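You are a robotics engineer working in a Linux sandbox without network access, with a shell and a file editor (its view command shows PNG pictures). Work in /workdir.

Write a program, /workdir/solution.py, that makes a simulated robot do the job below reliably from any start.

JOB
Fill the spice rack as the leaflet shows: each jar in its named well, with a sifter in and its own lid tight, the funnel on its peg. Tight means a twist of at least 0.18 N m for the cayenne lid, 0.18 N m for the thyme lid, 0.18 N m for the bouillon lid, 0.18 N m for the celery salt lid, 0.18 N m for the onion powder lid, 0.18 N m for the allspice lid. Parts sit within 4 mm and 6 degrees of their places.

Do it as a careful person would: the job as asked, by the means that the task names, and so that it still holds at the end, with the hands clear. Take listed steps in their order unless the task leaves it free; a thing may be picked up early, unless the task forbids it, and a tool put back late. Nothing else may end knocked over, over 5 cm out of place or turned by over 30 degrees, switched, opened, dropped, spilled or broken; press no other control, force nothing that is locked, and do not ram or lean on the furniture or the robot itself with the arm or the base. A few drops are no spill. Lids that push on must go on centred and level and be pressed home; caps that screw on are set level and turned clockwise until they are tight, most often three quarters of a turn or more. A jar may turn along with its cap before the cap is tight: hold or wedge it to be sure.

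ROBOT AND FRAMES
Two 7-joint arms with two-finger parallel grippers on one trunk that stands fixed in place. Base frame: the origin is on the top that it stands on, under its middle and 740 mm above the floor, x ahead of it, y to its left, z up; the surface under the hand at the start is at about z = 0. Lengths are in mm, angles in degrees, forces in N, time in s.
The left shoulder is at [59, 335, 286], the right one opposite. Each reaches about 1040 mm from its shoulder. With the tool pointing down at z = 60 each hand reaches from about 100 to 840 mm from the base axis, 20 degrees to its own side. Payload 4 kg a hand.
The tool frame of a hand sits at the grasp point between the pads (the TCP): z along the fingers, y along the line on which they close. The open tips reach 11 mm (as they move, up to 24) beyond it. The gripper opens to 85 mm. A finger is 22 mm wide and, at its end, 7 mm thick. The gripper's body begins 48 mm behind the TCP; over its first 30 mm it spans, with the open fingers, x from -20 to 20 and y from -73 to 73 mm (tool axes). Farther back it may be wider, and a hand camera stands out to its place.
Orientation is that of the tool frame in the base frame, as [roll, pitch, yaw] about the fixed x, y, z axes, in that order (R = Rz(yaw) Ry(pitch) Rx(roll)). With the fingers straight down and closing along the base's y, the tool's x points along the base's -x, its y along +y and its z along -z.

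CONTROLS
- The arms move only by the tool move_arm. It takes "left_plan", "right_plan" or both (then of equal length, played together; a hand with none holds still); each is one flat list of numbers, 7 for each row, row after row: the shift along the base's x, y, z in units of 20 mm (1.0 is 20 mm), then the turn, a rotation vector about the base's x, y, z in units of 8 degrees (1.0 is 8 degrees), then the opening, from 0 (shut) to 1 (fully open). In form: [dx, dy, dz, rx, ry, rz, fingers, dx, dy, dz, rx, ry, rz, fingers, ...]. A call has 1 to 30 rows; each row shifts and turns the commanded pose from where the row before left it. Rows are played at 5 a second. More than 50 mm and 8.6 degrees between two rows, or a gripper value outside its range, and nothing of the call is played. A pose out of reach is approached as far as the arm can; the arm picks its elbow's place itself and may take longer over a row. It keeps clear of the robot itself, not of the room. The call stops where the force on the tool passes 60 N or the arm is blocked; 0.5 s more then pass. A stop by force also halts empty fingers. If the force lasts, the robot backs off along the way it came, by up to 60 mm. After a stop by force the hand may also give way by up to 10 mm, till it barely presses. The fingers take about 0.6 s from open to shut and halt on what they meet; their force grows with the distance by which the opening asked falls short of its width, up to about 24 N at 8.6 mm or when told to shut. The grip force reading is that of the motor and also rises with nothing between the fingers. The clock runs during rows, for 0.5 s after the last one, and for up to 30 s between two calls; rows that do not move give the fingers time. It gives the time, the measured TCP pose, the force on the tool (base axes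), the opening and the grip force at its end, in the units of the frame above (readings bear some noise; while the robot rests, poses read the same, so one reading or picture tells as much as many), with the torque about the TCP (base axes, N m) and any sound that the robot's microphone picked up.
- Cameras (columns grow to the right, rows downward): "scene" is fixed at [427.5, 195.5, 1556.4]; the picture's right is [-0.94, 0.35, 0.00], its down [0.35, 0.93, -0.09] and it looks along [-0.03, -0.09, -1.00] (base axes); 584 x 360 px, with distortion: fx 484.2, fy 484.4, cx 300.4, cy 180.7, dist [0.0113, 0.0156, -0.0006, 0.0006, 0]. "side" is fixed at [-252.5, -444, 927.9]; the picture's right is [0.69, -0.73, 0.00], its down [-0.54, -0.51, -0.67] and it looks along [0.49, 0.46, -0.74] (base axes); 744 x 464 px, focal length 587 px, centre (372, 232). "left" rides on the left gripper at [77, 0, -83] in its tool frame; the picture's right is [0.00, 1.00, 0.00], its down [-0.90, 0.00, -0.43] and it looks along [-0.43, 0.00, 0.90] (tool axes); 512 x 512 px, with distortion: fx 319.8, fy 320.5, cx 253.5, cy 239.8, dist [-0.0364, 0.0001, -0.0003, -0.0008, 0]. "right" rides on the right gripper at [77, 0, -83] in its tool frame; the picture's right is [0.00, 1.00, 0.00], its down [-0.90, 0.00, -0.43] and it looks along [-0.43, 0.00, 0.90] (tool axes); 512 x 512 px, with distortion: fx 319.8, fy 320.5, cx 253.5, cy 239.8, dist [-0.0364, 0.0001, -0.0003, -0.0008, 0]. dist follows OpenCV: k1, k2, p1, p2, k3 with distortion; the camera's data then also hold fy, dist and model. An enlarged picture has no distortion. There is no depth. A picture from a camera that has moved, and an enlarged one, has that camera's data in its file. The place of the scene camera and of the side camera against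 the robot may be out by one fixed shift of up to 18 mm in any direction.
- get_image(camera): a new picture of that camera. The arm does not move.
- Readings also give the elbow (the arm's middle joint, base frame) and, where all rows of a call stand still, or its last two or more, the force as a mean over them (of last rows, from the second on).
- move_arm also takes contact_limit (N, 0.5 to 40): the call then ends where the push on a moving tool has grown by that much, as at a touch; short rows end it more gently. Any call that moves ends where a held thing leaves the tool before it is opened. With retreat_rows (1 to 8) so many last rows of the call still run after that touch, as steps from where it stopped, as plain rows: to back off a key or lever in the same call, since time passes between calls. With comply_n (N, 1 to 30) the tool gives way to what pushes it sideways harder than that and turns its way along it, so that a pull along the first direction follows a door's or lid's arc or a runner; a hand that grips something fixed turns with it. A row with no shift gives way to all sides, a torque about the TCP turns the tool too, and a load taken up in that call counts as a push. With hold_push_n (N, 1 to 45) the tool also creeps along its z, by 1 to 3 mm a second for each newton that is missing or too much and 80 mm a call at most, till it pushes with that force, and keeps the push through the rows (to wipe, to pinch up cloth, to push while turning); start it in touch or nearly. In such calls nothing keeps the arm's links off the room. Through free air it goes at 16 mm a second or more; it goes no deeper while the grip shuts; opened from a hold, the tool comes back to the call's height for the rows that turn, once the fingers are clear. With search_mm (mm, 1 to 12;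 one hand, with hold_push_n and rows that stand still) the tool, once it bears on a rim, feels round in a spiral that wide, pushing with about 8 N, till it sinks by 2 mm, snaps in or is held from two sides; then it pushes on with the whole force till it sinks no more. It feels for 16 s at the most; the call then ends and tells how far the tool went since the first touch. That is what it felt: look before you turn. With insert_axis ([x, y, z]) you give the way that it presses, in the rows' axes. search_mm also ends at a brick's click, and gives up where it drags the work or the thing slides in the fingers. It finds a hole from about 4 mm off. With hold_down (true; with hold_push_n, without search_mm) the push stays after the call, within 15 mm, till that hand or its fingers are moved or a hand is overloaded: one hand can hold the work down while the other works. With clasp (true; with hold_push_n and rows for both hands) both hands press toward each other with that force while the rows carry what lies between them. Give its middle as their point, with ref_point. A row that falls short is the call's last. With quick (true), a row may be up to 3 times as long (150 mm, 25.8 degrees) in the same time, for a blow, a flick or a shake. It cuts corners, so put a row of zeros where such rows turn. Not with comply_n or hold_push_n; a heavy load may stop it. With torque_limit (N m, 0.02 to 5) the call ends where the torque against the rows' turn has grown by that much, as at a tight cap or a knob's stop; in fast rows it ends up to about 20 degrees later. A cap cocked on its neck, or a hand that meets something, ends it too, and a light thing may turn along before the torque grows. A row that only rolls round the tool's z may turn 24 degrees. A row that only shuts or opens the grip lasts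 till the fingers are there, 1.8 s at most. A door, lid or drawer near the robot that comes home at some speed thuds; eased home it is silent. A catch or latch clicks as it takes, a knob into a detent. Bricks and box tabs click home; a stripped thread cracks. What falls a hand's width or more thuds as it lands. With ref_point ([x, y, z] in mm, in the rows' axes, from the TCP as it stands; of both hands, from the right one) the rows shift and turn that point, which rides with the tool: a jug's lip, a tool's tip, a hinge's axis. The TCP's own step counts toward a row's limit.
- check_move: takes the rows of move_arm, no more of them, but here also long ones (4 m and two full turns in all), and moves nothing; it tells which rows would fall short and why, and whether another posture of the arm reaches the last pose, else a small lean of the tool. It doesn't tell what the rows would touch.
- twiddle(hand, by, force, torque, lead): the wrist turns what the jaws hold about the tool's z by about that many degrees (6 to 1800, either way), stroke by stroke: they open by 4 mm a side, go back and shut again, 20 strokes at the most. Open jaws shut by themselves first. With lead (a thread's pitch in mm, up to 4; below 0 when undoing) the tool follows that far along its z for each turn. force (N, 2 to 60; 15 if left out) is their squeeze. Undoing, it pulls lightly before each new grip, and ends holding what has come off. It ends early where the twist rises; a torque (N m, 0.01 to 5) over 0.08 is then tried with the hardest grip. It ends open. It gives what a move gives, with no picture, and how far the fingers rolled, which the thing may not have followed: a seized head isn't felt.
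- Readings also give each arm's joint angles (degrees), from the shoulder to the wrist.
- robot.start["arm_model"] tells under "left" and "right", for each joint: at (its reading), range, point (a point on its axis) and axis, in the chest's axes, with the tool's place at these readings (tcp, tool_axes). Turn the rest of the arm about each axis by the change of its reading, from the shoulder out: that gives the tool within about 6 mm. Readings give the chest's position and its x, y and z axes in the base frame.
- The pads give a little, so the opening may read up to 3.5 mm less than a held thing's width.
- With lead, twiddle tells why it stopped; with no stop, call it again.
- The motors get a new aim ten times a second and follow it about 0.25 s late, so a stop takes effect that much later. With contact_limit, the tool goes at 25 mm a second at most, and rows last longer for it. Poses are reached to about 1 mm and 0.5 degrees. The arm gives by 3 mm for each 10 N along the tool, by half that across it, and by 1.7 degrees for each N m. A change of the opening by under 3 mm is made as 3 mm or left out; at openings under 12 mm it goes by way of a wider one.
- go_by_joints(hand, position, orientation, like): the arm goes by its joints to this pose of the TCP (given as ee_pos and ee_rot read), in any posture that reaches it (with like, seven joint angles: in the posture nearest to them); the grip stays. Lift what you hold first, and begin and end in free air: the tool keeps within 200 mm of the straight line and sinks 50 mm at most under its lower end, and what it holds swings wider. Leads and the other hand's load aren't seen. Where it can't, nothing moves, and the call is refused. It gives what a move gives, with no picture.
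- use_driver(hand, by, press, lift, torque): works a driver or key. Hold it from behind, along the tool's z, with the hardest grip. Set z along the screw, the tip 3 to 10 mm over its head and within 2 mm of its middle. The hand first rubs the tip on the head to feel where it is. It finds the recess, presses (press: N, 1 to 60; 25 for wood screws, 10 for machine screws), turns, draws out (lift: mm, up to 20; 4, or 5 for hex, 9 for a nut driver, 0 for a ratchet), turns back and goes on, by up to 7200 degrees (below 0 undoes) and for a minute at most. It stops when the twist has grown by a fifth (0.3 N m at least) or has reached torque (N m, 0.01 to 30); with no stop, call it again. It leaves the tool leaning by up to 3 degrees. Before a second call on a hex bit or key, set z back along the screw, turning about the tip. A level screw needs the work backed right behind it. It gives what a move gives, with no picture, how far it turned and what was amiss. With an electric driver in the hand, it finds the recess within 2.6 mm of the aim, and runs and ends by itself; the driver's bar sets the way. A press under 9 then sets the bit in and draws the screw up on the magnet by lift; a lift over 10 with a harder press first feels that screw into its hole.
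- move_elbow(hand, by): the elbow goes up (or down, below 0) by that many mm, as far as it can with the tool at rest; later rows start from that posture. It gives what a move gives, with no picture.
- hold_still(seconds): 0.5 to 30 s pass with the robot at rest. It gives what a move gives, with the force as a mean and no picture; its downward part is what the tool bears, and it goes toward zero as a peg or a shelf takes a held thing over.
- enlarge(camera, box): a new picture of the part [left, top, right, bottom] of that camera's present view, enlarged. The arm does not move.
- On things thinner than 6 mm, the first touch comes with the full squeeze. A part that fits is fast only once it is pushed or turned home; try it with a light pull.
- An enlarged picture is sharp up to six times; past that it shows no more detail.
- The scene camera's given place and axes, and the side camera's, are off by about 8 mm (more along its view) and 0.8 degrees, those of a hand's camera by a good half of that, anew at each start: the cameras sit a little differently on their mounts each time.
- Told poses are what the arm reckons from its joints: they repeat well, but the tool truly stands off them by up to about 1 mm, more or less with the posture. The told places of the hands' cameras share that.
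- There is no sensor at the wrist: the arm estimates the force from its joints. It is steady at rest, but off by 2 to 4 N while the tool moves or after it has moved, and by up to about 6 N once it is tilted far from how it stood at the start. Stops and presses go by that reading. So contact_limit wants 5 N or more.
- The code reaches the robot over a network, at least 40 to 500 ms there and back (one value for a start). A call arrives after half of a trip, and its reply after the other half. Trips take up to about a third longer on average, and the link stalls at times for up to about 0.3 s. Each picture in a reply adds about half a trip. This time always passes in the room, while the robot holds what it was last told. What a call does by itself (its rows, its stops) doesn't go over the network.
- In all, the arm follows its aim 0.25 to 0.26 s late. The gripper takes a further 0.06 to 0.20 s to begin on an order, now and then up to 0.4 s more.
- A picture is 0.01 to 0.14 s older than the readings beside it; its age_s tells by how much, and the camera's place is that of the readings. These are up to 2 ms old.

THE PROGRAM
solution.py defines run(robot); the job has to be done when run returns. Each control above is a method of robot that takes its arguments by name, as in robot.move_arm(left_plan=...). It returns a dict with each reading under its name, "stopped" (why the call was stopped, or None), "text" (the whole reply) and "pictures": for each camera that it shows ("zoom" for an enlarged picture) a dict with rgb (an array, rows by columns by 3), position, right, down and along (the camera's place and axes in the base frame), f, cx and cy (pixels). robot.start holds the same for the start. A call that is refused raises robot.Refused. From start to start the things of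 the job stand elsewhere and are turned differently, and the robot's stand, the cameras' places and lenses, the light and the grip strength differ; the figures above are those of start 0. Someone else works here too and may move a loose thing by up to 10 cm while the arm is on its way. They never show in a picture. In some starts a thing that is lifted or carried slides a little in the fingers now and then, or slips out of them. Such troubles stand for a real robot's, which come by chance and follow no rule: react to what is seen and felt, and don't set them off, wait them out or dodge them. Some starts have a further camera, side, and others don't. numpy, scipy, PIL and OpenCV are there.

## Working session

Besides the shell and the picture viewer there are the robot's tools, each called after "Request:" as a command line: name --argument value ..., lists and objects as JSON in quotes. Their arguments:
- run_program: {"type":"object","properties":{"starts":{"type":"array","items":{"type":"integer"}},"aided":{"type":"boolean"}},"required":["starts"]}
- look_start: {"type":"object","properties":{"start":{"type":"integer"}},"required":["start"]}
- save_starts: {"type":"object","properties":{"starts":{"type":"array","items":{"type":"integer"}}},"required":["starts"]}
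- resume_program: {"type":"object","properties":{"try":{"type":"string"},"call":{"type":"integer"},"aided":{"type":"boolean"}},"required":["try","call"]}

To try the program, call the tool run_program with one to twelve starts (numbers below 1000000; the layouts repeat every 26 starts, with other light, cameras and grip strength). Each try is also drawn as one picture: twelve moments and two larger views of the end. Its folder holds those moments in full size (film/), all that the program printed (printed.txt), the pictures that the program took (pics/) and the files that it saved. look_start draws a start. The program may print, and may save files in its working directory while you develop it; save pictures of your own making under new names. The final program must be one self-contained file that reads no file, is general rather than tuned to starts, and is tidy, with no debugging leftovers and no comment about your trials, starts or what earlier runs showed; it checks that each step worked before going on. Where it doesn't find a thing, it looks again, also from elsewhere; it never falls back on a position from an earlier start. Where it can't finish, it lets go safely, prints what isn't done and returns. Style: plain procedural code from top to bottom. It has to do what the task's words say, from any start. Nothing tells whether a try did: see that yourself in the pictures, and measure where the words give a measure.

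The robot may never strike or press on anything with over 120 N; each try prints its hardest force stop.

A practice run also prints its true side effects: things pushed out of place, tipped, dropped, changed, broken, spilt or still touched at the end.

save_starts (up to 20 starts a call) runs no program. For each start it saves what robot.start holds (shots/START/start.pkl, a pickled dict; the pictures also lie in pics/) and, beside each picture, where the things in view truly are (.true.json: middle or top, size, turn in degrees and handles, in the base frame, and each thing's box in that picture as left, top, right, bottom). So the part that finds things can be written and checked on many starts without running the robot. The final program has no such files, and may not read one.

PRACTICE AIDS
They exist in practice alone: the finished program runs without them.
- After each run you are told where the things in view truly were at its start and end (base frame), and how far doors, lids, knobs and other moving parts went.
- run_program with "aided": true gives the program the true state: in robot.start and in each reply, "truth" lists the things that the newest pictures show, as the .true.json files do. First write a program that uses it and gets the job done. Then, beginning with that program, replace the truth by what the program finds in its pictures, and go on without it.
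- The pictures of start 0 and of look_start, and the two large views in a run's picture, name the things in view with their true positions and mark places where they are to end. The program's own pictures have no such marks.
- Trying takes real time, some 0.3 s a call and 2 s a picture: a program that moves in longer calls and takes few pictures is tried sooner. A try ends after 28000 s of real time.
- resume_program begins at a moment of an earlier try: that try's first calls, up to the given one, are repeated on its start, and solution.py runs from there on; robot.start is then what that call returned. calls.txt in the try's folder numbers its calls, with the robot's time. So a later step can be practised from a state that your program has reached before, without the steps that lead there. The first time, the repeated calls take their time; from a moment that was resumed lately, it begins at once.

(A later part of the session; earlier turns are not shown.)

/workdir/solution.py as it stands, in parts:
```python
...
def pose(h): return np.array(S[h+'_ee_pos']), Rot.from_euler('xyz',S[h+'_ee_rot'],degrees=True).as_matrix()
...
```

```bash
cd /workdir; d=$(ls -d runs/* | tail -1); echo $d; cat $d/printed.txt; ls $d/pics/*.png | xargs -n1 basename | tr '\n' ' '
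```

```text
runs/004_start25
left go [368.04493502 -60.41644264 276.44      ] -100 -> [368.1, -61.0, 276.1] [179.9, -0.1, -99.7] rel -48 [56.8, 27.1, 8.7, 76.8, -4.2, 76.3, 51.6] [1.6, 1.0, -0.7] [-0.23, 0.28, 0.08] None 3.1 [("left joints allow a turn about the tool's z of", [170.0, -270.0])]
left go [372.8890873 -58.8890873 276.44     ] -45 -> [372.8, -59.2, 277.1] [-180.0, 0.2, -45.1] rel 6 [64.0, 28.0, 21.4, 76.4, -10.2, 77.6, 2.4] [0.9, 0.1, -0.5] [-0.23, 0.0, 0.04] None 6.0 [("left joints allow a turn about the tool's z of", [190.0, -220.0])]
left go [395.85891902 -28.14108098 243.90183162] -135 -> [395.3, -28.1, 242.8] [-179.7, -10.2, -135.0] rel -88 [39.5, 27.8, -1.2, 82.8, -10.3, 70.2, 98.0] [1.6, 0.5, -0.3] [-0.4, 0.16, 0.07] None 10.2 [("left joints allow a turn about the tool's z of", [140.0, -310.0])]
left go [375.89365427 -53.78446276 228.04      ] -170 -> [375.3, -53.5, 228.6] [-180.0, 0.3, -170.3] rel -119 [45.9, 29.3, -7.5, 82.5, 4.3, 68.4, 116.3] [1.5, 1.3, -0.4] [-0.39, 0.13, -0.08] None 12.9 [("left joints allow a turn about the tool's z of", [100.0, -340.0])]
left go [296.98594938 -67.69802011 213.38044411] -170 -> [297.2, -67.8, 213.7] [-179.9, 24.7, -169.7] rel -111 [76.1, 24.2, 1.3, 99.5, 28.9, 57.5, 78.8] [3.5, -1.2, 0.8] [-0.07, 0.58, -0.1] None 15.1 [("left joints allow a turn about the tool's z of", [110.0, -290.0])]
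left go [369.   -48.   228.04] -90 -> [368.6, -48.0, 227.5] [-180.0, 0.0, -90.0] rel -39 [58.2, 28.0, 11.9, 84.8, -6.0, 67.8, 44.6] [1.8, -0.6, -0.2] [-0.22, 0.09, -0.1] None 19.3 [("left joints allow a turn about the tool's z of", [190.0, -270.0])]
left go [381.72792206 -42.27207794 324.84      ] 45 -> [380.9, -43.2, 324.6] [179.8, -0.1, 45.0] rel 94 [74.5, 28.4, 43.8, 72.0, -19.2, 86.6, -78.3] [1.6, 0.4, -1.2] [-0.18, 0.2, -0.02] None 24.3 [("left joints allow a turn about the tool's z of", [280.0, -130.0])]
left go [369.  -57.  247.4] 90 -> [369.7, -56.8, 246.8] [-179.9, 0.1, 90.2] rel 141 [82.2, 34.7, 53.7, 82.1, -28.2, 77.2, -117.5] [1.6, -0.3, -0.3] [-0.16, 0.16, -0.03] None 27.0 [("left joints allow a turn about the tool's z of", [360.0, -80.0])]
left go [189.67599389  76.33060721 164.64      ] 20 -> [189.5, 77.0, 165.5] [179.8, 0.2, 19.4] rel 83 [96.7, 9.7, 39.5, 128.3, -9.3, 44.4, -70.4] [2.1, -0.2, -0.3] [-0.07, 0.09, -0.14] None 30.4 [("left joints allow a turn about the tool's z of", [260.0, -150.0])]
left go [150.79624882 180.61386054 189.64      ] 10 -> [150.7, 180.7, 188.6] [-180.0, -0.2, 10.4] rel 69 [101.8, -12.6, 35.7, 140.1, 9.7, 50.6, -83.4] [1.0, 0.1, 0.2] [-0.06, 0.08, -0.15] None 32.9 [("left joints allow a turn about the tool's z of", [220.0, -100.0])]
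left go [222.12834094 193.19163297 180.68178738] 10 -> [222.2, 192.1, 181.2] [-179.8, 30.3, 9.6] rel 50 [65.5, 27.3, 62.7, 122.5, -28.6, 79.2, 5.7] [-0.4, 0.7, -2.4] [-0.37, 0.08, 0.29] None 36.5 [("left joints allow a turn about the tool's z of", [190.0, -160.0])]
left go [465.54823736 124.4735161  189.64      ] 116 -> [465.7, 123.9, 189.3] [179.8, -0.3, 116.4] rel 143 [72.4, 52.9, 88.0, 96.7, -52.9, 84.2, -94.7] [1.2, -0.3, -0.4] [-0.15, 0.2, -0.22] None 42.2 [("left joints allow a turn about the tool's z of", [360.0, -90.0])]
left go [433.79591724 189.57542001 180.68178738] 116 -> [433.1, 189.0, 180.7] [179.7, 30.4, 115.7] rel 137 [57.4, 34.9, 83.2, 128.3, -71.9, 72.5, -50.8] [0.7, 0.2, -1.9] [-0.47, -0.18, -0.14] None 45.1 [("left joints allow a turn about the tool's z of", [240.0, -130.0])]
left go [415.5086759  218.95195318 189.64      ] 42 -> [415.3, 219.4, 188.9] [179.8, -0.1, 41.9] rel 59 [70.0, 34.0, 79.1, 112.3, -37.2, 65.6, -17.6] [2.1, 0.6, 0.3] [-0.43, 0.26, 0.03] None 49.8 [("left joints allow a turn about the tool's z of", [230.0, -190.0])]
left go [337.6235478  426.35464996 189.64      ] -83 -> [336.9, 426.4, 188.8] [-179.5, -0.2, -82.9] rel -102 [27.0, 8.9, 53.3, 124.9, -9.8, 49.7, 115.2] [1.9, 0.0, -0.6] [0.03, 0.1, 0.05] None 55.2 [("left joints allow a turn about the tool's z of", [60.0, -360.0])]
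left go [462.45084958 300.46204624 140.68178738] -83 -> [461.8, 301.4, 141.6] [179.8, 29.9, -82.9] rel -79 [56.9, 44.0, 54.5, 102.1, -6.9, 58.3, 78.2] [3.0, 1.2, 0.7] [-0.47, 0.4, 0.11] None 58.9 [("left joints allow a turn about the tool's z of", [170.0, -310.0])]
left go [350. 450. 350.] -90 -> [350.6, 448.0, 348.8] [-180.0, 0.1, -90.1] rel -112 [45.9, -2.8, 66.4, 99.9, 2.7, 81.1, 110.1] [1.8, 0.5, 0.2] [-0.26, 0.36, -0.12] None 63.0 [("left joints allow a turn about the tool's z of", [130.0, -280.0])]
right go [368.04493502 -49.58355736 276.44      ] 100 -> [367.0, -48.6, 276.5] [180.0, 0.1, 100.1] rel 58 [35.0, 17.0, -9.9, 92.3, 3.2, 71.0, 54.6] [0.9, -1.9, 0.2] [0.38, -0.01, 0.05] None 72.3 [("right joints allow a turn about the tool's z of", [290.0, -130.0])]
right go [372.8890873 -51.1109127 276.44     ] 45 -> [372.1, -50.9, 276.7] [-180.0, -0.1, 44.5] rel 3 [41.2, 16.7, -0.6, 92.3, 0.2, 70.9, 2.7] [0.2, -0.8, -1.0] [0.25, -0.02, 0.04] None 75.5 [("right joints allow a turn about the tool's z of", [190.0, -230.0])]
right go [395.85891902 -81.85891902 243.90183162] 135 -> [396.9, -82.3, 244.0] [-179.9, -10.1, 135.3] rel 99 [17.7, 21.2, -15.7, 94.3, -4.6, 67.7, 104.7] [0.6, 0.7, -0.1] [-0.06, 0.11, 0.09] None 79.7 [("right joints allow a turn about the tool's z of", [340.0, -140.0])]
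right go [375.89365427 -56.21553724 228.04      ] 170 -> [375.3, -55.6, 228.0] [179.8, 0.1, 170.1] rel 129 [24.3, 21.0, -22.6, 97.8, 8.8, 62.7, 120.6] [1.7, -1.7, 1.6] [0.37, 0.14, 0.05] None 82.2 [("right joints allow a turn about the tool's z of", [360.0, -110.0])]
right go [296.98594938 -42.30197989 213.38044411] 170 -> [296.9, -43.3, 214.3] [-179.9, 24.9, 170.1] rel 119 [62.0, 12.5, -10.0, 117.7, 35.0, 51.8, 75.8] [0.2, -0.1, 0.2] [0.16, 0.07, -0.06] None 84.5 [("right joints allow a turn about the tool's z of", [260.0, -110.0])]
right go [369.   -62.   228.04] 90 -> [370.0, -61.6, 227.6] [-179.8, 0.0, 89.7] rel 49 [42.0, 18.4, 1.9, 99.6, -0.9, 62.2, 49.9] [-0.4, 2.2, 1.3] [-0.27, -0.03, 0.01] None 88.7 [("right joints allow a turn about the tool's z of", [290.0, -190.0])]
right go [381.72792206 -67.72792206 324.84      ] -45 -> [381.8, -66.1, 325.2] [-180.0, -0.2, -45.1] rel -84 [61.0, 15.4, 29.1, 86.7, -7.3, 79.9, -76.6] [0.4, -1.0, -0.2] [0.37, -0.02, -0.07] None 93.8 [("right joints allow a turn about the tool's z of", [150.0, -260.0])]
right go [369.  -53.  247.4] -90 -> [370.0, -53.7, 246.7] [179.7, 0.4, -90.0] rel -132 [67.2, 19.5, 35.3, 97.5, -12.6, 66.9, -118.5] [0.8, -0.9, 0.7] [0.16, 0.05, 0.01] None 96.5 [("right joints allow a turn about the tool's z of", [110.0, -360.0])]
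right go [ 157.11250463 -232.75        149.64      ] 30 -> [174.3, -216.8, 158.2] [-179.7, -0.1, 20.7] rel -15 [37.9, -6.4, -5.2, 145.1, -1.2, 41.1, -21.5] [1.3, -0.5, 0.1] [0.25, 0.1, 0.07] None 101.6 [("right joints allow a turn about the tool's z of", [160.0, -200.0])]
right go [ 219.84089369 -196.53374769  140.68178738] 30 -> [220.2, -196.5, 140.2] [179.6, 30.2, 29.8] rel -10 [34.5, 25.8, -1.6, 119.2, -2.3, 65.2, -4.6] [2.1, -1.1, 0.1] [0.23, 0.1, 0.02] None 104.7 [("right joints allow a turn about the tool's z of", [260.0, -280.0])]
000_left.png 000_right.png 000_scene.png 000_side.png 002_left.png 005_left.png 007_left.png 010_left.png 012_left.png 015_left.png 017_left.png 020_left.png 023_left.png 024_zoom.png 026_left.png 027_zoom.png 030_left.png 031_zoom.png 034_left.png 035_zoom.png 037_left.png 038_zoom.png 041_left.png 042_zoom.png 045_left.png 046_zoom.png 048_left.png 049_zoom.png 055_right.png 058_right.png 060_right.png 063_right.png 065_right.png 068_right.png 071_right.png 073_right.png 076_right.png 077_zoom.png 079_right.png 080_zoom.png 081_side.png 
```

```bash
cd /workdir; cat > dev/mont.py <<'E'
import sys,cv2,numpy as np
def mont(ims,out,cols=4,w=None,labels=None):
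    ims=[cv2.imread(i) if isinstance(i,str) else i for i in ims]
    w=w or ims[0].shape[1]; h=int(round(w*ims[0].shape[0]/ims[0].shape[1]))
    ims=[cv2.resize(i,(w,h),interpolation=cv2.INTER_AREA if i.shape[1]>w else cv2.INTER_CUBIC) for i in ims]
    if labels:
        for i,l in zip(ims,labels):
            cv2.putText(i,str(l),(3,14),0,0.45,(0,0,0),3);cv2.putText(i,str(l),(3,14),0,0.45,(0,255,255),1)
    while len(ims)%cols: ims.append(ims[0]*0)
    cv2.imwrite(out,np.vstack([np.hstack(ims[r:r+cols]) for r in range(0,len(ims),cols)]))
if __name__=='__main__':
    mont(sys.argv[4:],sys.argv[1],int(sys.argv[2]),int(sys.argv[3]),[a.split('/')[-1][:-4] for a in sys.argv[4:]])
E
P=runs/004_start25/pics; python3 dev/mont.py v/a.png 4 420 $P/{024,027,031,035,038,042,046,049,077,080}_zoom.png $P/{026,037}_left.png; python3 dev/mont.py v/b.png 3 512 $P/{002,007,010,012,015,020}_left.png
```

```text
(no output)
```

View /workdir/v/a.png

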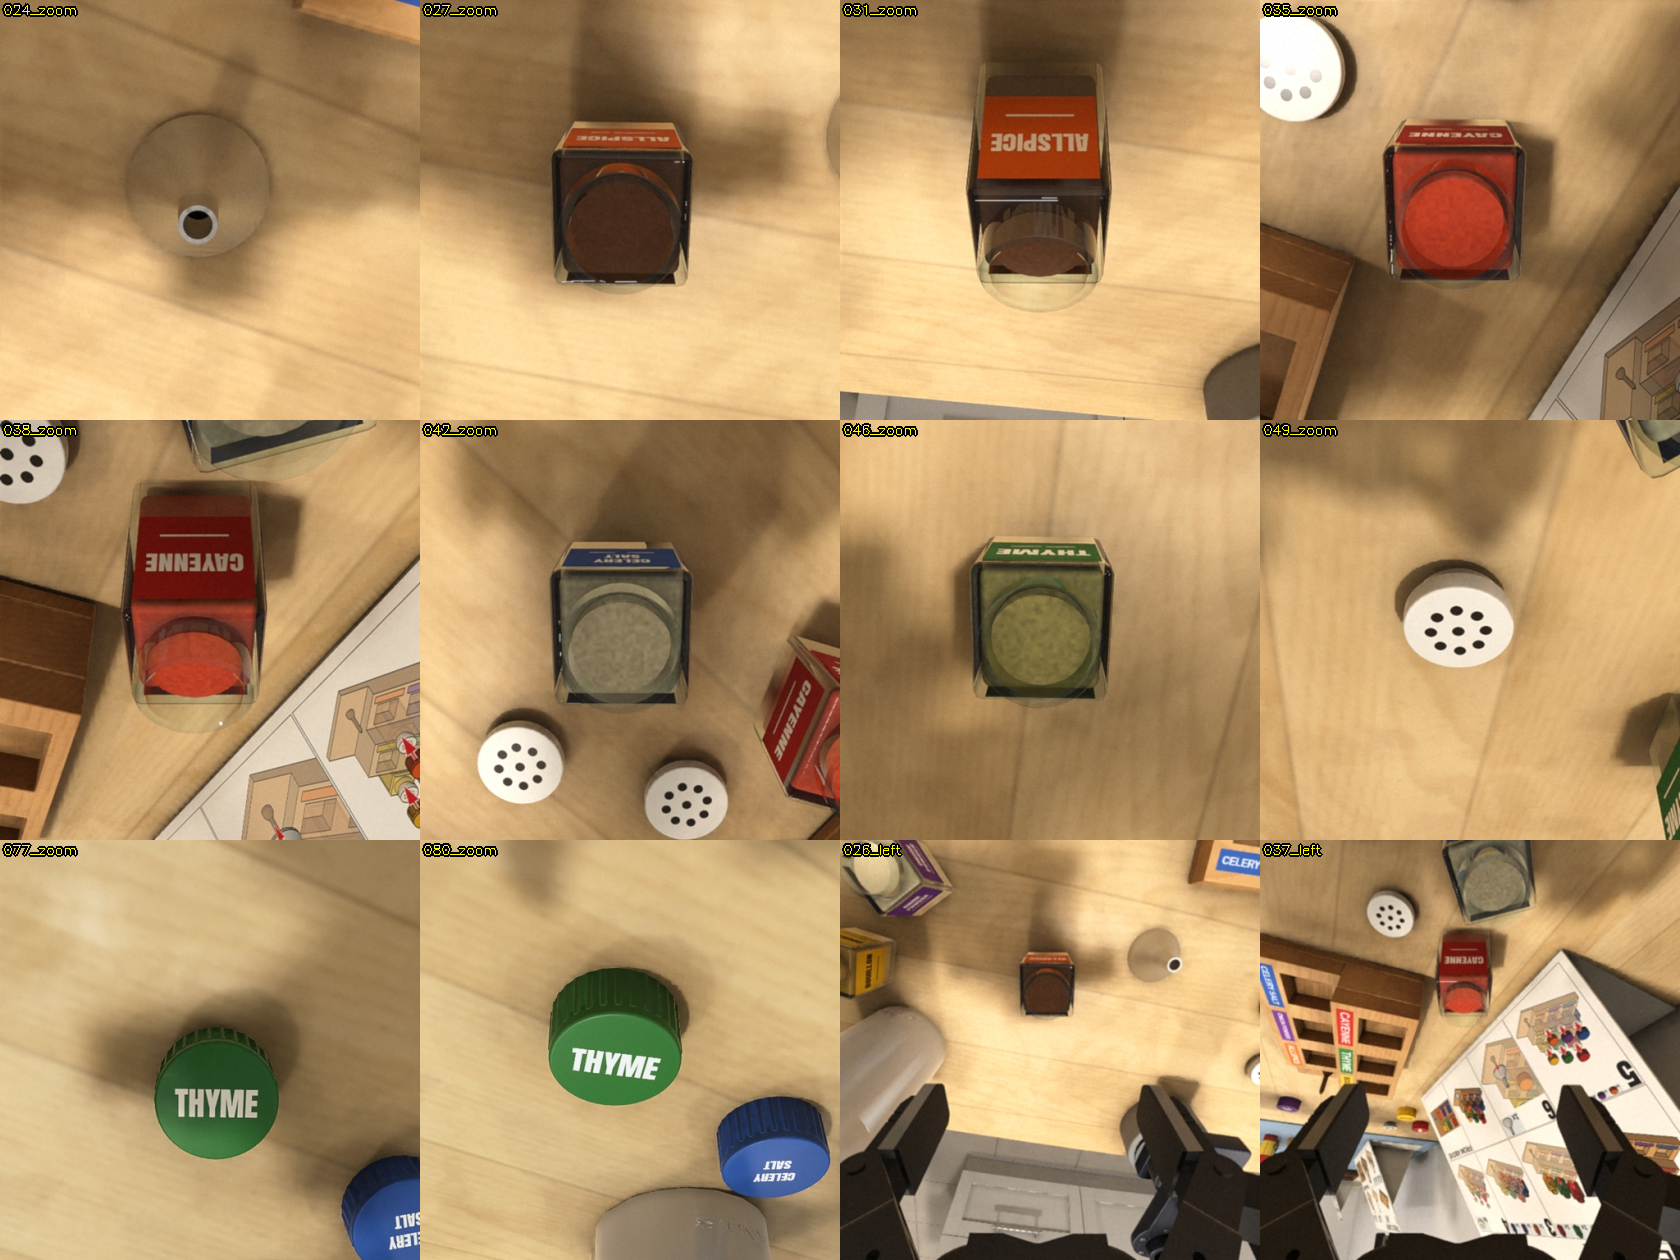

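View /workdir/v/b.png

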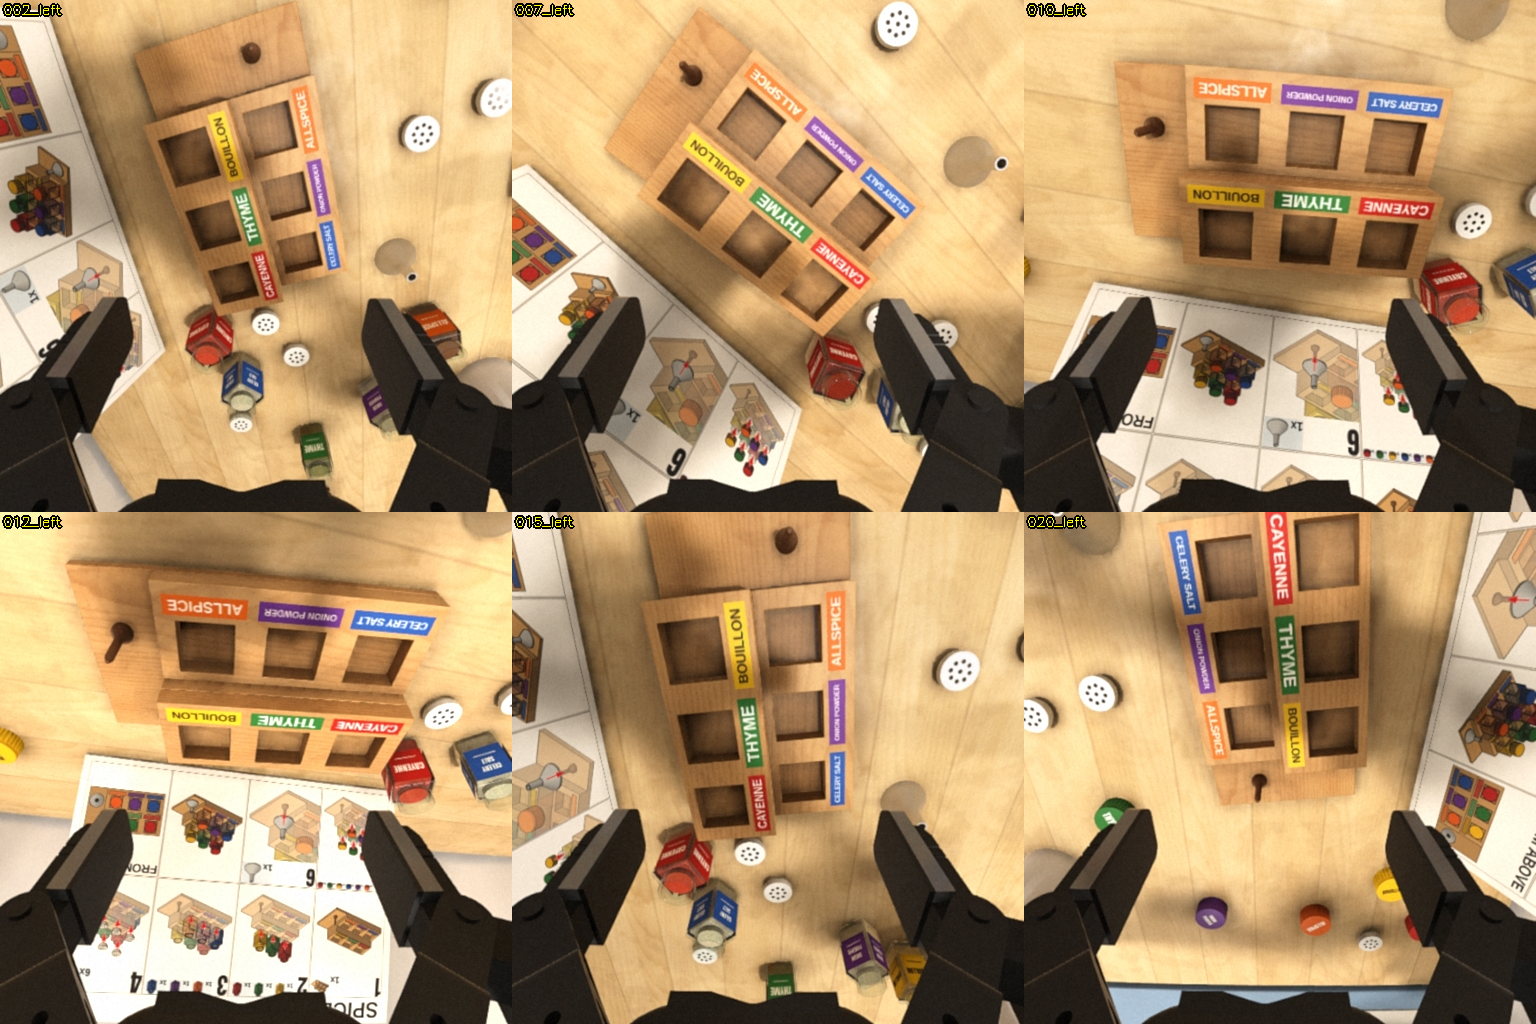

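```bash
cd /workdir
cat > dev/cam.py <<'E'
import numpy as np, cv2, json
from scipy.spatial.transform import Rotation as Rot
def load(path):
    d=json.load(open(path[:-4]+'.json')); d['rgb']=cv2.imread(path)[:,:,::-1].copy(); return d
def frame(pic,mount=None):
    A=np.array([pic['right'],pic['down'],pic['along']],float).T
    u,_,v=np.linalg.svd(A); A=u@v
    p=np.array(pic['position'],float)
    if mount is not None:
        p=p+A@mount[:3]; A=A@Rot.from_rotvec(mount[3:],degrees=True).as_matrix()
    return p,A
def project(pic,P,mount=None):
    p,A=frame(pic,mount)
    q=(np.asarray(P,float)-p)@A
    x=q[...,0]/q[...,2]; y=q[...,1]/q[...,2]
    if 'dist' in pic:
        k1,k2,p1,p2,k3=pic['dist']; r=x*x+y*y; g=1+r*(k1+r*(k2+r*k3))
        x,y=x*g+2*p1*x*y+p2*(r+2*x*x), y*g+p1*(r+2*y*y)+2*p2*x*y
    return np.stack([pic['f']*x+pic['cx'],pic.get('fy',pic['f'])*y+pic['cy']],-1)
def place(P,pose):
    c,s=np.cos(np.radians(pose[2])),np.sin(np.radians(pose[2])); P=np.asarray(P,float)
    return np.stack([pose[0]+c*P[...,0]-s*P[...,1],pose[1]+s*P[...,0]+c*P[...,1],P[...,2]],-1)
def rect(pic,pose,z,hx,hy,res,mount=None):
    X,Y=np.meshgrid(np.arange(-hx,hx,res),np.arange(hy,-hy,-res))
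    uv=project(pic,place(np.stack([X,Y,X*0+z],-1),pose),mount).astype(np.float32)
    return cv2.remap(pic['rgb'],uv[...,0],uv[...,1],cv2.INTER_CUBIC)
E
cd dev; python3 -c "
from cam import *
from mont import mont
o=[]
for n in ['010_left','063_right']:
  pic=load(f'../runs/004_start25/pics/{n}.png')
  for z in (62,32):
    im=rect(pic,(369,-55,-84),z,160,100,0.4)[:,:,::-1].copy()
    for x in range(-160,160,20): cv2.line(im,(int((x+160)/.4),0),(int((x+160)/.4),500),(0,0,0),1); cv2.putText(im,str(x),(int((x+160)/.4),495),0,.4,(255,0,0))
    for y in range(-100,100,20): cv2.line(im,(0,int((100-y)/.4)),(800,int((100-y)/.4)),(0,0,0),1); cv2.putText(im,str(y),(0,int((100-y)/.4)),0,.4,(255,0,0))
    o.append(im)
mont(o,'../v/a.png',2)
"
```

```text
(no output)
```

View /workdir/v/a.png

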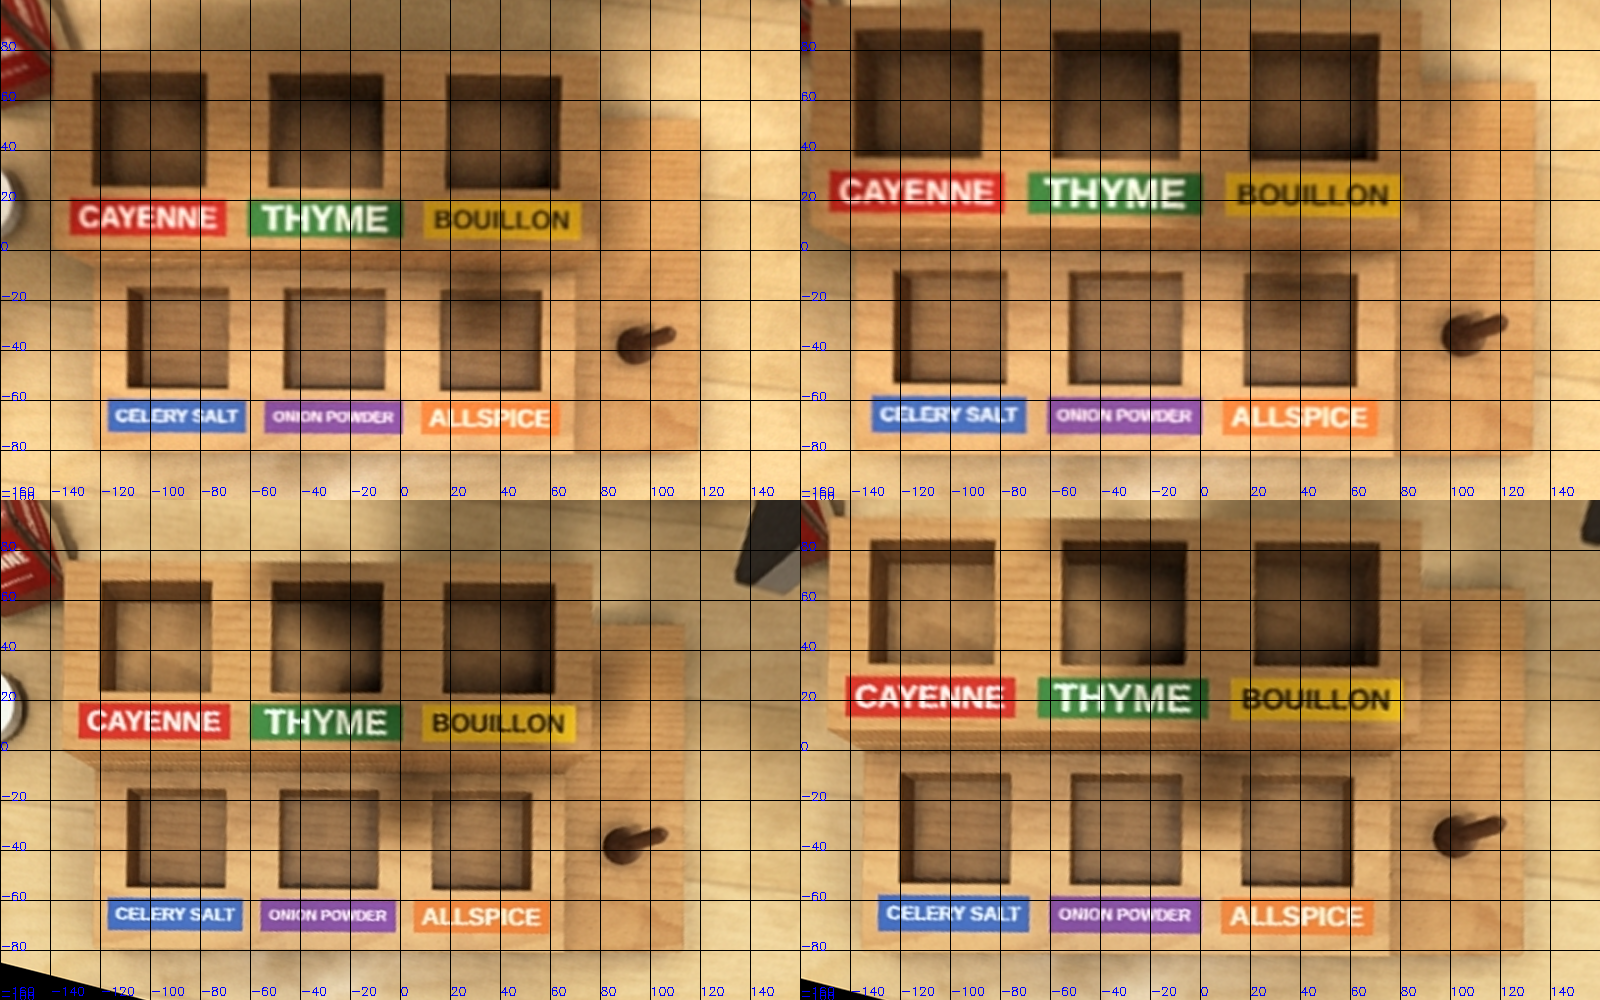

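```bash
cd /workdir/dev; cat > ba.py <<'E'
from cam import *
import glob
from scipy.optimize import least_squares
from scipy.ndimage import map_coordinates
names=[2,5,7,10,12,15,17,20,55,58,60,63,65,68,71,73]
pics=[load(glob.glob(f'../runs/004_start25/pics/{n:03d}_*.png')[0]) for n in names]
hand=[0]*8+[1]*8
for p in pics: p['img']=cv2.GaussianBlur(np.log(p['rgb'].astype(np.float32)+20),(0,0),0.7)
def box(cx,cy,z,hx,hy,n,m):
    P=[];N=[]
    for s in (-1,1):
        for t in np.linspace(-.8,.8,n): P.append([cx+t*hx,cy+s*hy,z]);N.append([0,s,0])
        for t in np.linspace(-.7,.7,m): P.append([cx+s*hx,cy+t*hy,z]);N.append([s,0,0])
    return P,N
keys=dict(zb=62,zf=32,ylb=12.5,ylf=-66,lhx=31,lhy=7,ywb=46,ywf=-32,wh=22.7,pitch=70,lx=-30)
def model(k):
    P=[];N=[];K=[]
    for i in (-1,0,1):
        for (y,z) in ((k['ylb'],k['zb']),(k['ylf'],k['zf'])):
            a,b=box(k['lx']+i*k['pitch'],y,z,k['lhx'],k['lhy'],8,3);P+=a;N+=b;K+=[0]*len(a)
        for (y,z) in ((k['ywb'],k['zb']),(k['ywf'],k['zf'])):
            a,b=box(-30+i*k['pitch'],y,z,k['wh'],k['wh'],5,5);P+=a;N+=b;K+=[1]*len(a)
    return np.array(P,float),np.array(N,float),np.array(K)
free=['zf','ylb','ylf','lhx','lhy','ywb','wh','lx','zb']
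def unpack(x):
    k=dict(keys);k.update(zip(free,x[15:]));return x[:3],[x[3:9],x[9:15]],k
x=np.array([369,-55,-84]+[0]*12+[keys[f] for f in free],float)
def search(pic,uv,n,rng,kind):
    t=np.arange(-rng-1,rng+1.01,.5)
    g=(uv[:,None]+t[None,:,None]*n[:,None]).astype(np.float32)
    v=cv2.remap(pic['img'],g[...,0],g[...,1],cv2.INTER_CUBIC)
    d=v[:,2:]-v[:,:-2]; t=t[1:-1]
    ch=np.linalg.norm(d-d.mean(-1,keepdims=True),axis=-1)
    s=np.where(kind[:,None]==0,ch,np.maximum(d.mean(-1),0))
    i=np.clip(s.argmax(1),1,len(t)-2);r=np.arange(len(i))
    a,b,c=s[r,i-1],s[r,i],s[r,i+1]
    off=t[i]+.5*np.clip(.5*(a-c)/np.minimum(a-2*b+c,-1e-9),-1,1)
    return off,b
for it,rng in enumerate([6,5,4,3,2,2,2]):
    pose,m,k=unpack(x);P,N,K=model(k);obs=[]
    for pic,h in zip(pics,hand):
        uv=project(pic,place(P,pose),m[h]);n=project(pic,place(P+N,pose),m[h])-uv;n/=np.linalg.norm(n,axis=1,keepdims=True)
        off,s=search(pic,uv,n,rng,K)
        ok=(s>0.04)&(uv>8).all(1)&(uv[:,0]<504)&(uv[:,1]<290)
        obs.append((uv+off[:,None]*n,n,ok))
    def res(x,split=False):
        pose,m,k=unpack(x);W=place(model(k)[0],pose)
        r=[(((project(pic,W,m[h])-o[0])*o[1]).sum(1))[o[2]] for pic,h,o in zip(pics,hand,obs)]
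        return r if split else np.concatenate(r+[(x[15:]-np.array([keys[f] for f in free]))*(10 if it<3 else 0.01)])
    x=least_squares(res,x,loss='cauchy',f_scale=max(.5,rng/4)).x
pose,m,k=unpack(x);np.set_printoptions(precision=2,suppress=True)
print(pose,m,{a:round(float(b),2) for a,b in k.items()});print([round(float(np.median(abs(r))),2) for r in res(x,True)])
W=model(k)[0]
for pic,h,o in zip(pics,hand,obs):
    f=lambda q:(((project(pic,place(W,q[:3])+[0,0,q[3]],m[h])-o[0])*o[1]).sum(1))[o[2]]
    s=least_squares(f,[*pose,0],loss='cauchy',f_scale=.5);print(h,s.x-[*pose,0],np.median(abs(s.fun)).round(2))
np.save('m25.npy',np.array(m))
E
python3 ba.py
```

```text
[370.98 -52.98 -83.89] [array([ 0.61,  2.42,  2.5 ,  0.45,  0.3 , -0.26]), array([-1.72,  0.85, -3.99, -0.4 ,  0.85, -0.43])] {'zb': 62.09, 'zf': 30.42, 'ylb': 11.06, 'ylf': -67.21, 'lhx': 30.68, 'lhy': 6.88, 'ywb': 46.05, 'ywf': -32.0, 'wh': 22.71, 'pitch': 70.0, 'lx': -30.06}
[0.4, 0.49, 0.39, 0.41, 0.34, 0.3, 0.45, 0.86, 0.33, 0.38, 0.6, 0.39, 1.04, 0.47, 0.24, 0.51]
0 [-0.54  0.15 -0.12 -0.3 ] 0.25
0 [-0.77  0.49 -0.11 -1.03] 0.29
0 [-0.44 -0.25 -0.17  0.01] 0.26
0 [-0.48 -0.22 -0.17  0.22] 0.27
0 [ 0.13  0.09 -0.18  0.14] 0.31
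0 [-0.25  0.17 -0.13 -0.08] 0.28
0 [-0.97  0.02 -0.13 -0.92] 0.26
0 [-1.02 -0.06 -0.16 -0.44] 0.19
1 [0.32 0.18 0.15 0.11] 0.22
1 [0.4  0.2  0.17 0.02] 0.26
1 [0.71 0.15 0.12 0.38] 0.25
1 [ 0.27 -0.33  0.17  0.38] 0.18
1 [ 0.13 -0.83  0.23 -1.3 ] 0.27
1 [0.55 0.11 0.1  0.32] 0.25
1 [ 0.28 -0.06  0.13  0.51] 0.23
1 [ 0.72 -0.1   0.1   0.48] 0.21
```

```bash
cd /workdir/dev
cat > meas.py <<'E'
from cam import *
from mont import mont
m=np.load('m25.npy')
P='../runs/004_start25/pics/'
def plane(pic,o,ex,ey,xs,ys,res,mount,step=10):
    X,Y=np.meshgrid(np.arange(xs[0],xs[1],res),np.arange(ys[1],ys[0],-res))
    W=np.array(o,float)+X[...,None]*np.array(ex)+Y[...,None]*np.array(ey)
    uv=project(pic,W,mount).astype(np.float32)
    im=cv2.remap(pic['rgb'],uv[...,0],uv[...,1],cv2.INTER_CUBIC)[:,:,::-1].copy()
    for x in range(xs[0],xs[1],step):
        for y in range(ys[0],ys[1],step): cv2.drawMarker(im,(int((x-xs[0])/res),int((ys[1]-y)/res)),(255,255,0),cv2.MARKER_CROSS,7)
        cv2.putText(im,str(x),(int((x-xs[0])/res),im.shape[0]-3),0,.4,(255,0,0))
    for y in range(ys[0],ys[1],step): cv2.putText(im,str(y),(0,int((ys[1]-y)/res)),0,.4,(255,0,0))
    return im
def ax(a): c,s=np.cos(np.radians(a)),np.sin(np.radians(a)); return np.array([c,s,0]),np.array([-s,c,0])
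if __name__=='__main__':
  o=[]
  for n,c,a in (('031',(170,184),10),('038',(457,142),116)):
    ex,ey=ax(a);pic=load(P+n+'_zoom.png');c=np.array([*c,0.])
    o.append(plane(pic,c+22*ex,ey,[0,0,1],(-40,40),(-10,90),.16,m[0]))
    o.append(plane(pic,c,ey,[0,0,1],(-40,40),(10,110),.16,m[0]))
  for n,c,a in (('027',(170,184),10),('042',(430,232),42)):
    ex,ey=ax(a);pic=load(P+n+'_zoom.png');c=np.array([*c,0.])
    for z in (66,76): o.append(plane(pic,c+[0,0,z],ey,-ex,(-40,40),(-50,50),.16,m[0]))
  mont(o,'../v/a.png',4,440)
E
python3 meas.py
```

```text
(no output)
```

View /workdir/v/a.png

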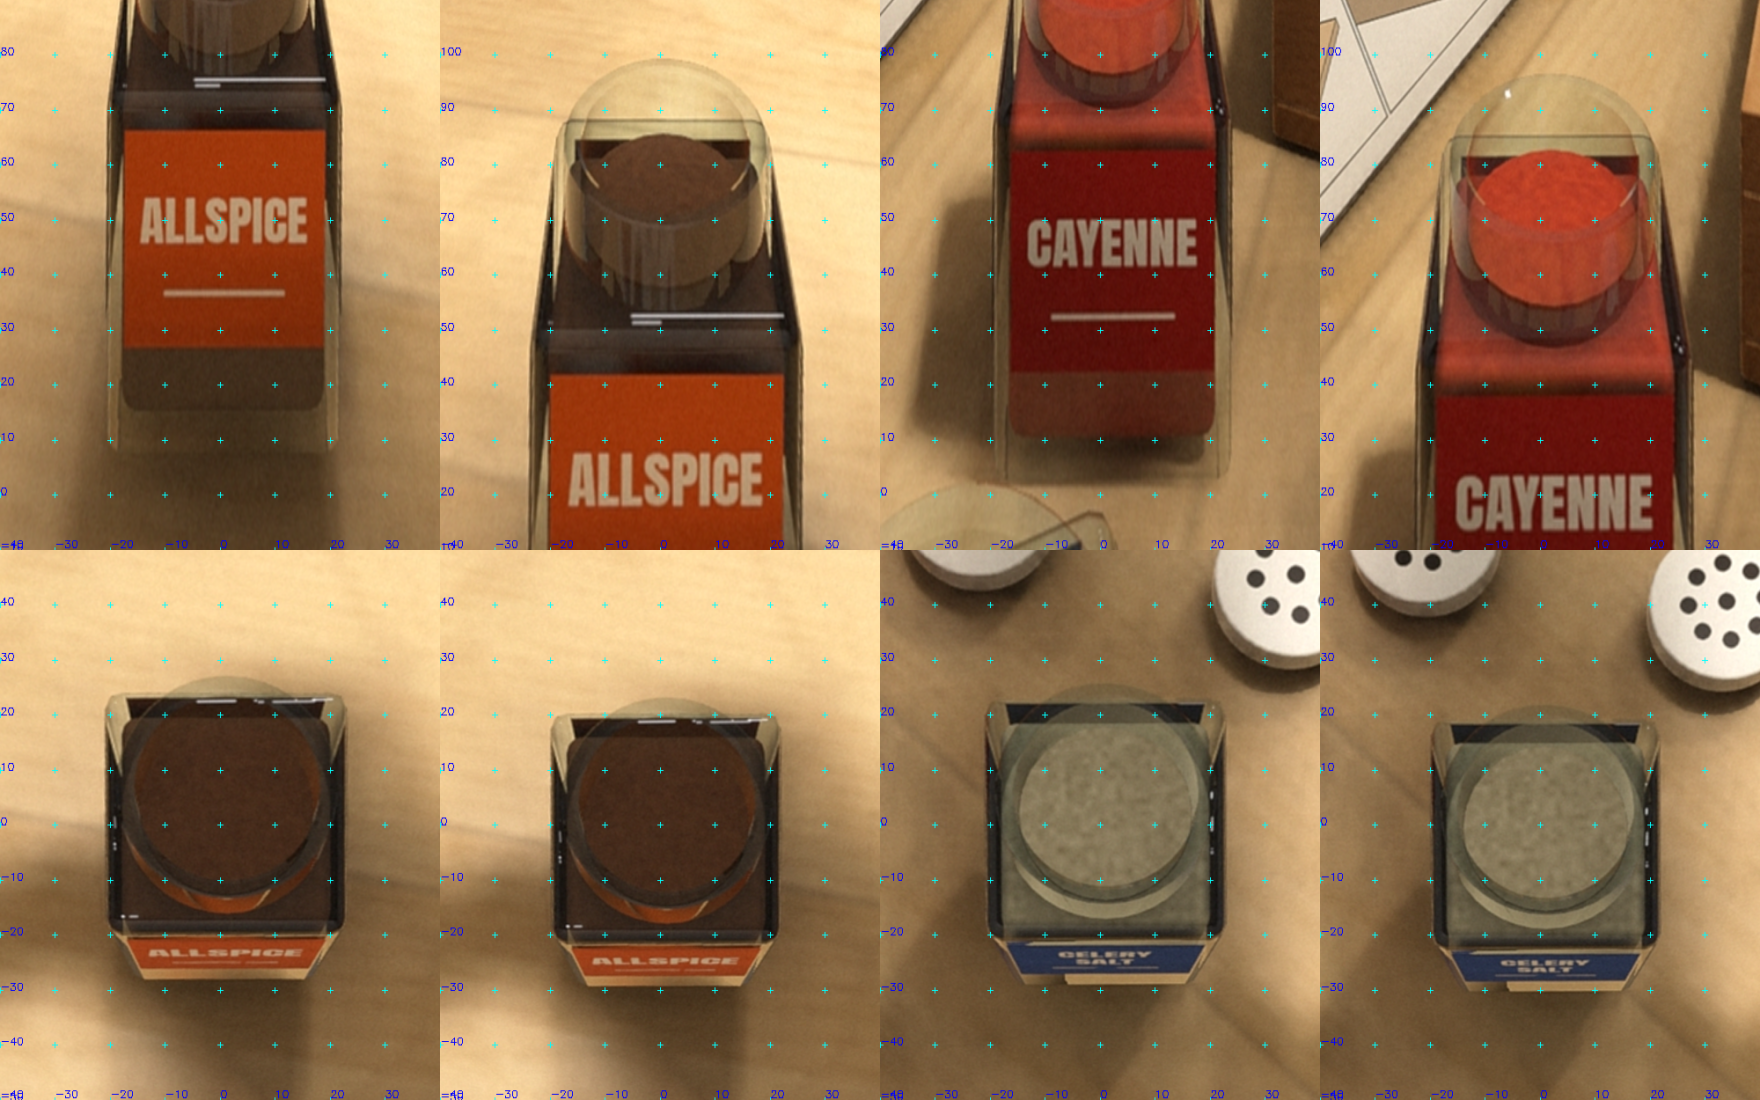

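```bash
cd /workdir/dev; for n in 026_left 027_zoom 030_left 031_zoom 037_left 038_zoom; do cat ../runs/004_start25/pics/$n.json; echo; done; sed -n 24,40p ../runs/004_start25/calls.txt; python3 -c "
from meas import *
o=[]
for n,c,a in (('030_left',(170,184),10),('031_zoom',(170,184),10),('037_left',(457,142),116),('038_zoom',(457,142),116)):
    ex,ey=ax(a);pic=load(P+n+'.png');c=np.array([*c,0.])
    o.append(plane(pic,c+22*ex,ey,[0,0,1],(-40,40),(-10,90),.16,m[0]))
mont(o,'../v/a.png',4,400)
"
```

```text
{"position": [225.8, 195.2, 273.3], "right": [0.1816, -0.9833, -0.0042], "down": [-0.8876, -0.1658, 0.4296], "along": [-0.4232, -0.0743, -0.903], "f": 319.8, "cx": 253.5, "cy": 239.8, "fy": 320.5, "dist": [-0.0364, 0.0001, -0.0003, -0.0008, 0], "model": "radial", "age_s": 0.051}
{"position": [225.9, 194.9, 273.3], "right": [0.1817, -0.9833, -0.0047], "down": [-0.8876, -0.1661, 0.4296], "along": [-0.4233, -0.0739, -0.903], "f": 808.6, "cx": 249.1, "cy": 409.2, "age_s": 0.048}
{"position": [328.2, 211.1, 216.0], "right": [0.1662, -0.9861, -0.0013], "down": [-0.5539, -0.0943, 0.8272], "along": [-0.8158, -0.1368, -0.5618], "f": 319.8, "cx": 253.5, "cy": 239.8, "fy": 320.5, "dist": [-0.0364, 0.0001, -0.0003, -0.0008, 0], "model": "radial", "age_s": 0.045}
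{"position": [328.3, 211.1, 215.9], "right": [0.1664, -0.986, -0.0017], "down": [-0.5539, -0.0949, 0.8271], "along": [-0.8158, -0.1367, -0.562], "f": 808.6, "cx": 249.1, "cy": 409.2, "age_s": 0.053}
{"position": [385.3, 287.5, 214.6], "right": [0.8995, 0.437, 0.0028], "down": [0.2441, -0.5076, 0.8263], "along": [0.3625, -0.7425, -0.5632], "f": 319.8, "cx": 253.5, "cy": 239.8, "fy": 320.5, "dist": [-0.0364, 0.0001, -0.0003, -0.0008, 0], "model": "radial", "age_s": 0.053}
{"position": [385.4, 287.5, 214.7], "right": [0.8997, 0.4366, 0.0028], "down": [0.2444, -0.5086, 0.8256], "along": [0.3618, -0.742, -0.5643], "f": 808.6, "cx": 249.1, "cy": 409.2, "age_s": 0.034}
24 36.9 s get_image
25 37.4 s enlarge
26 42.2 s move_arm
27 42.6 s get_image
28 43.1 s enlarge
29 45.1 s move_arm
30 45.4 s get_image
31 46.0 s enlarge
32 49.8 s move_arm
33 50.2 s get_image
34 50.7 s enlarge
35 55.2 s move_arm
36 55.5 s get_image
37 56.0 s enlarge
38 58.9 s move_arm
39 59.2 s get_image
40 59.8 s enlarge
```

View /workdir/v/a.png

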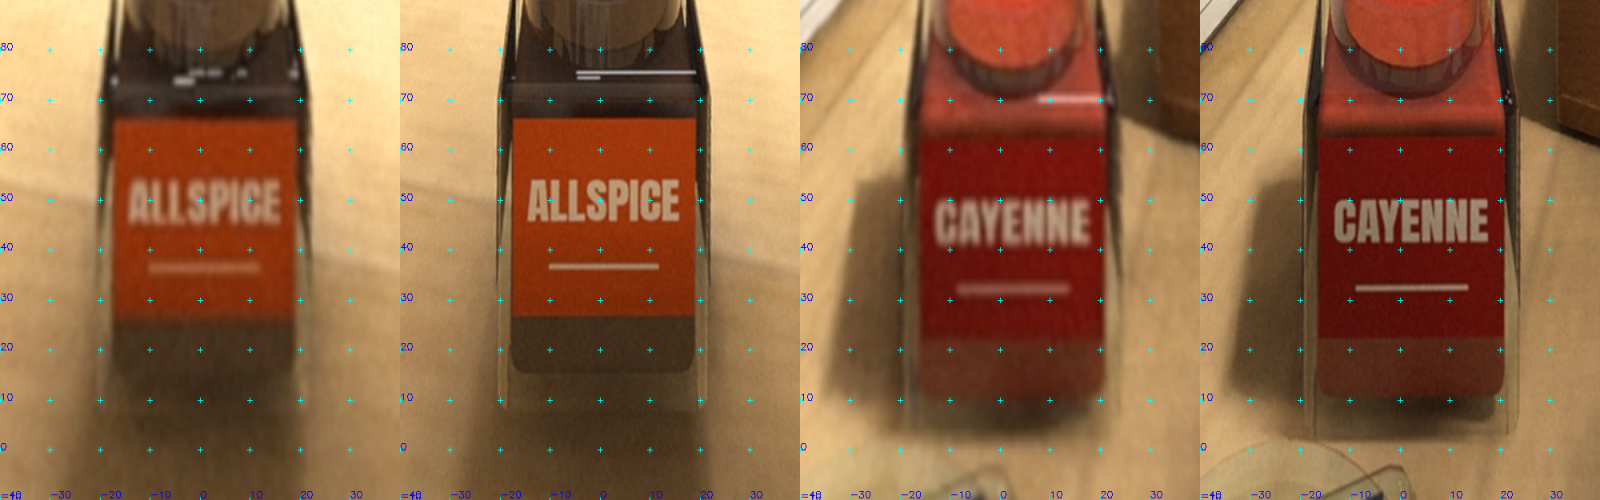

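```bash
cd /workdir; python3 dev/mont.py v/a.png 3 600 shots/{20,4,6,13,1,9,7,12,23}/pics/000_side.png
```

```text
(no output)
```

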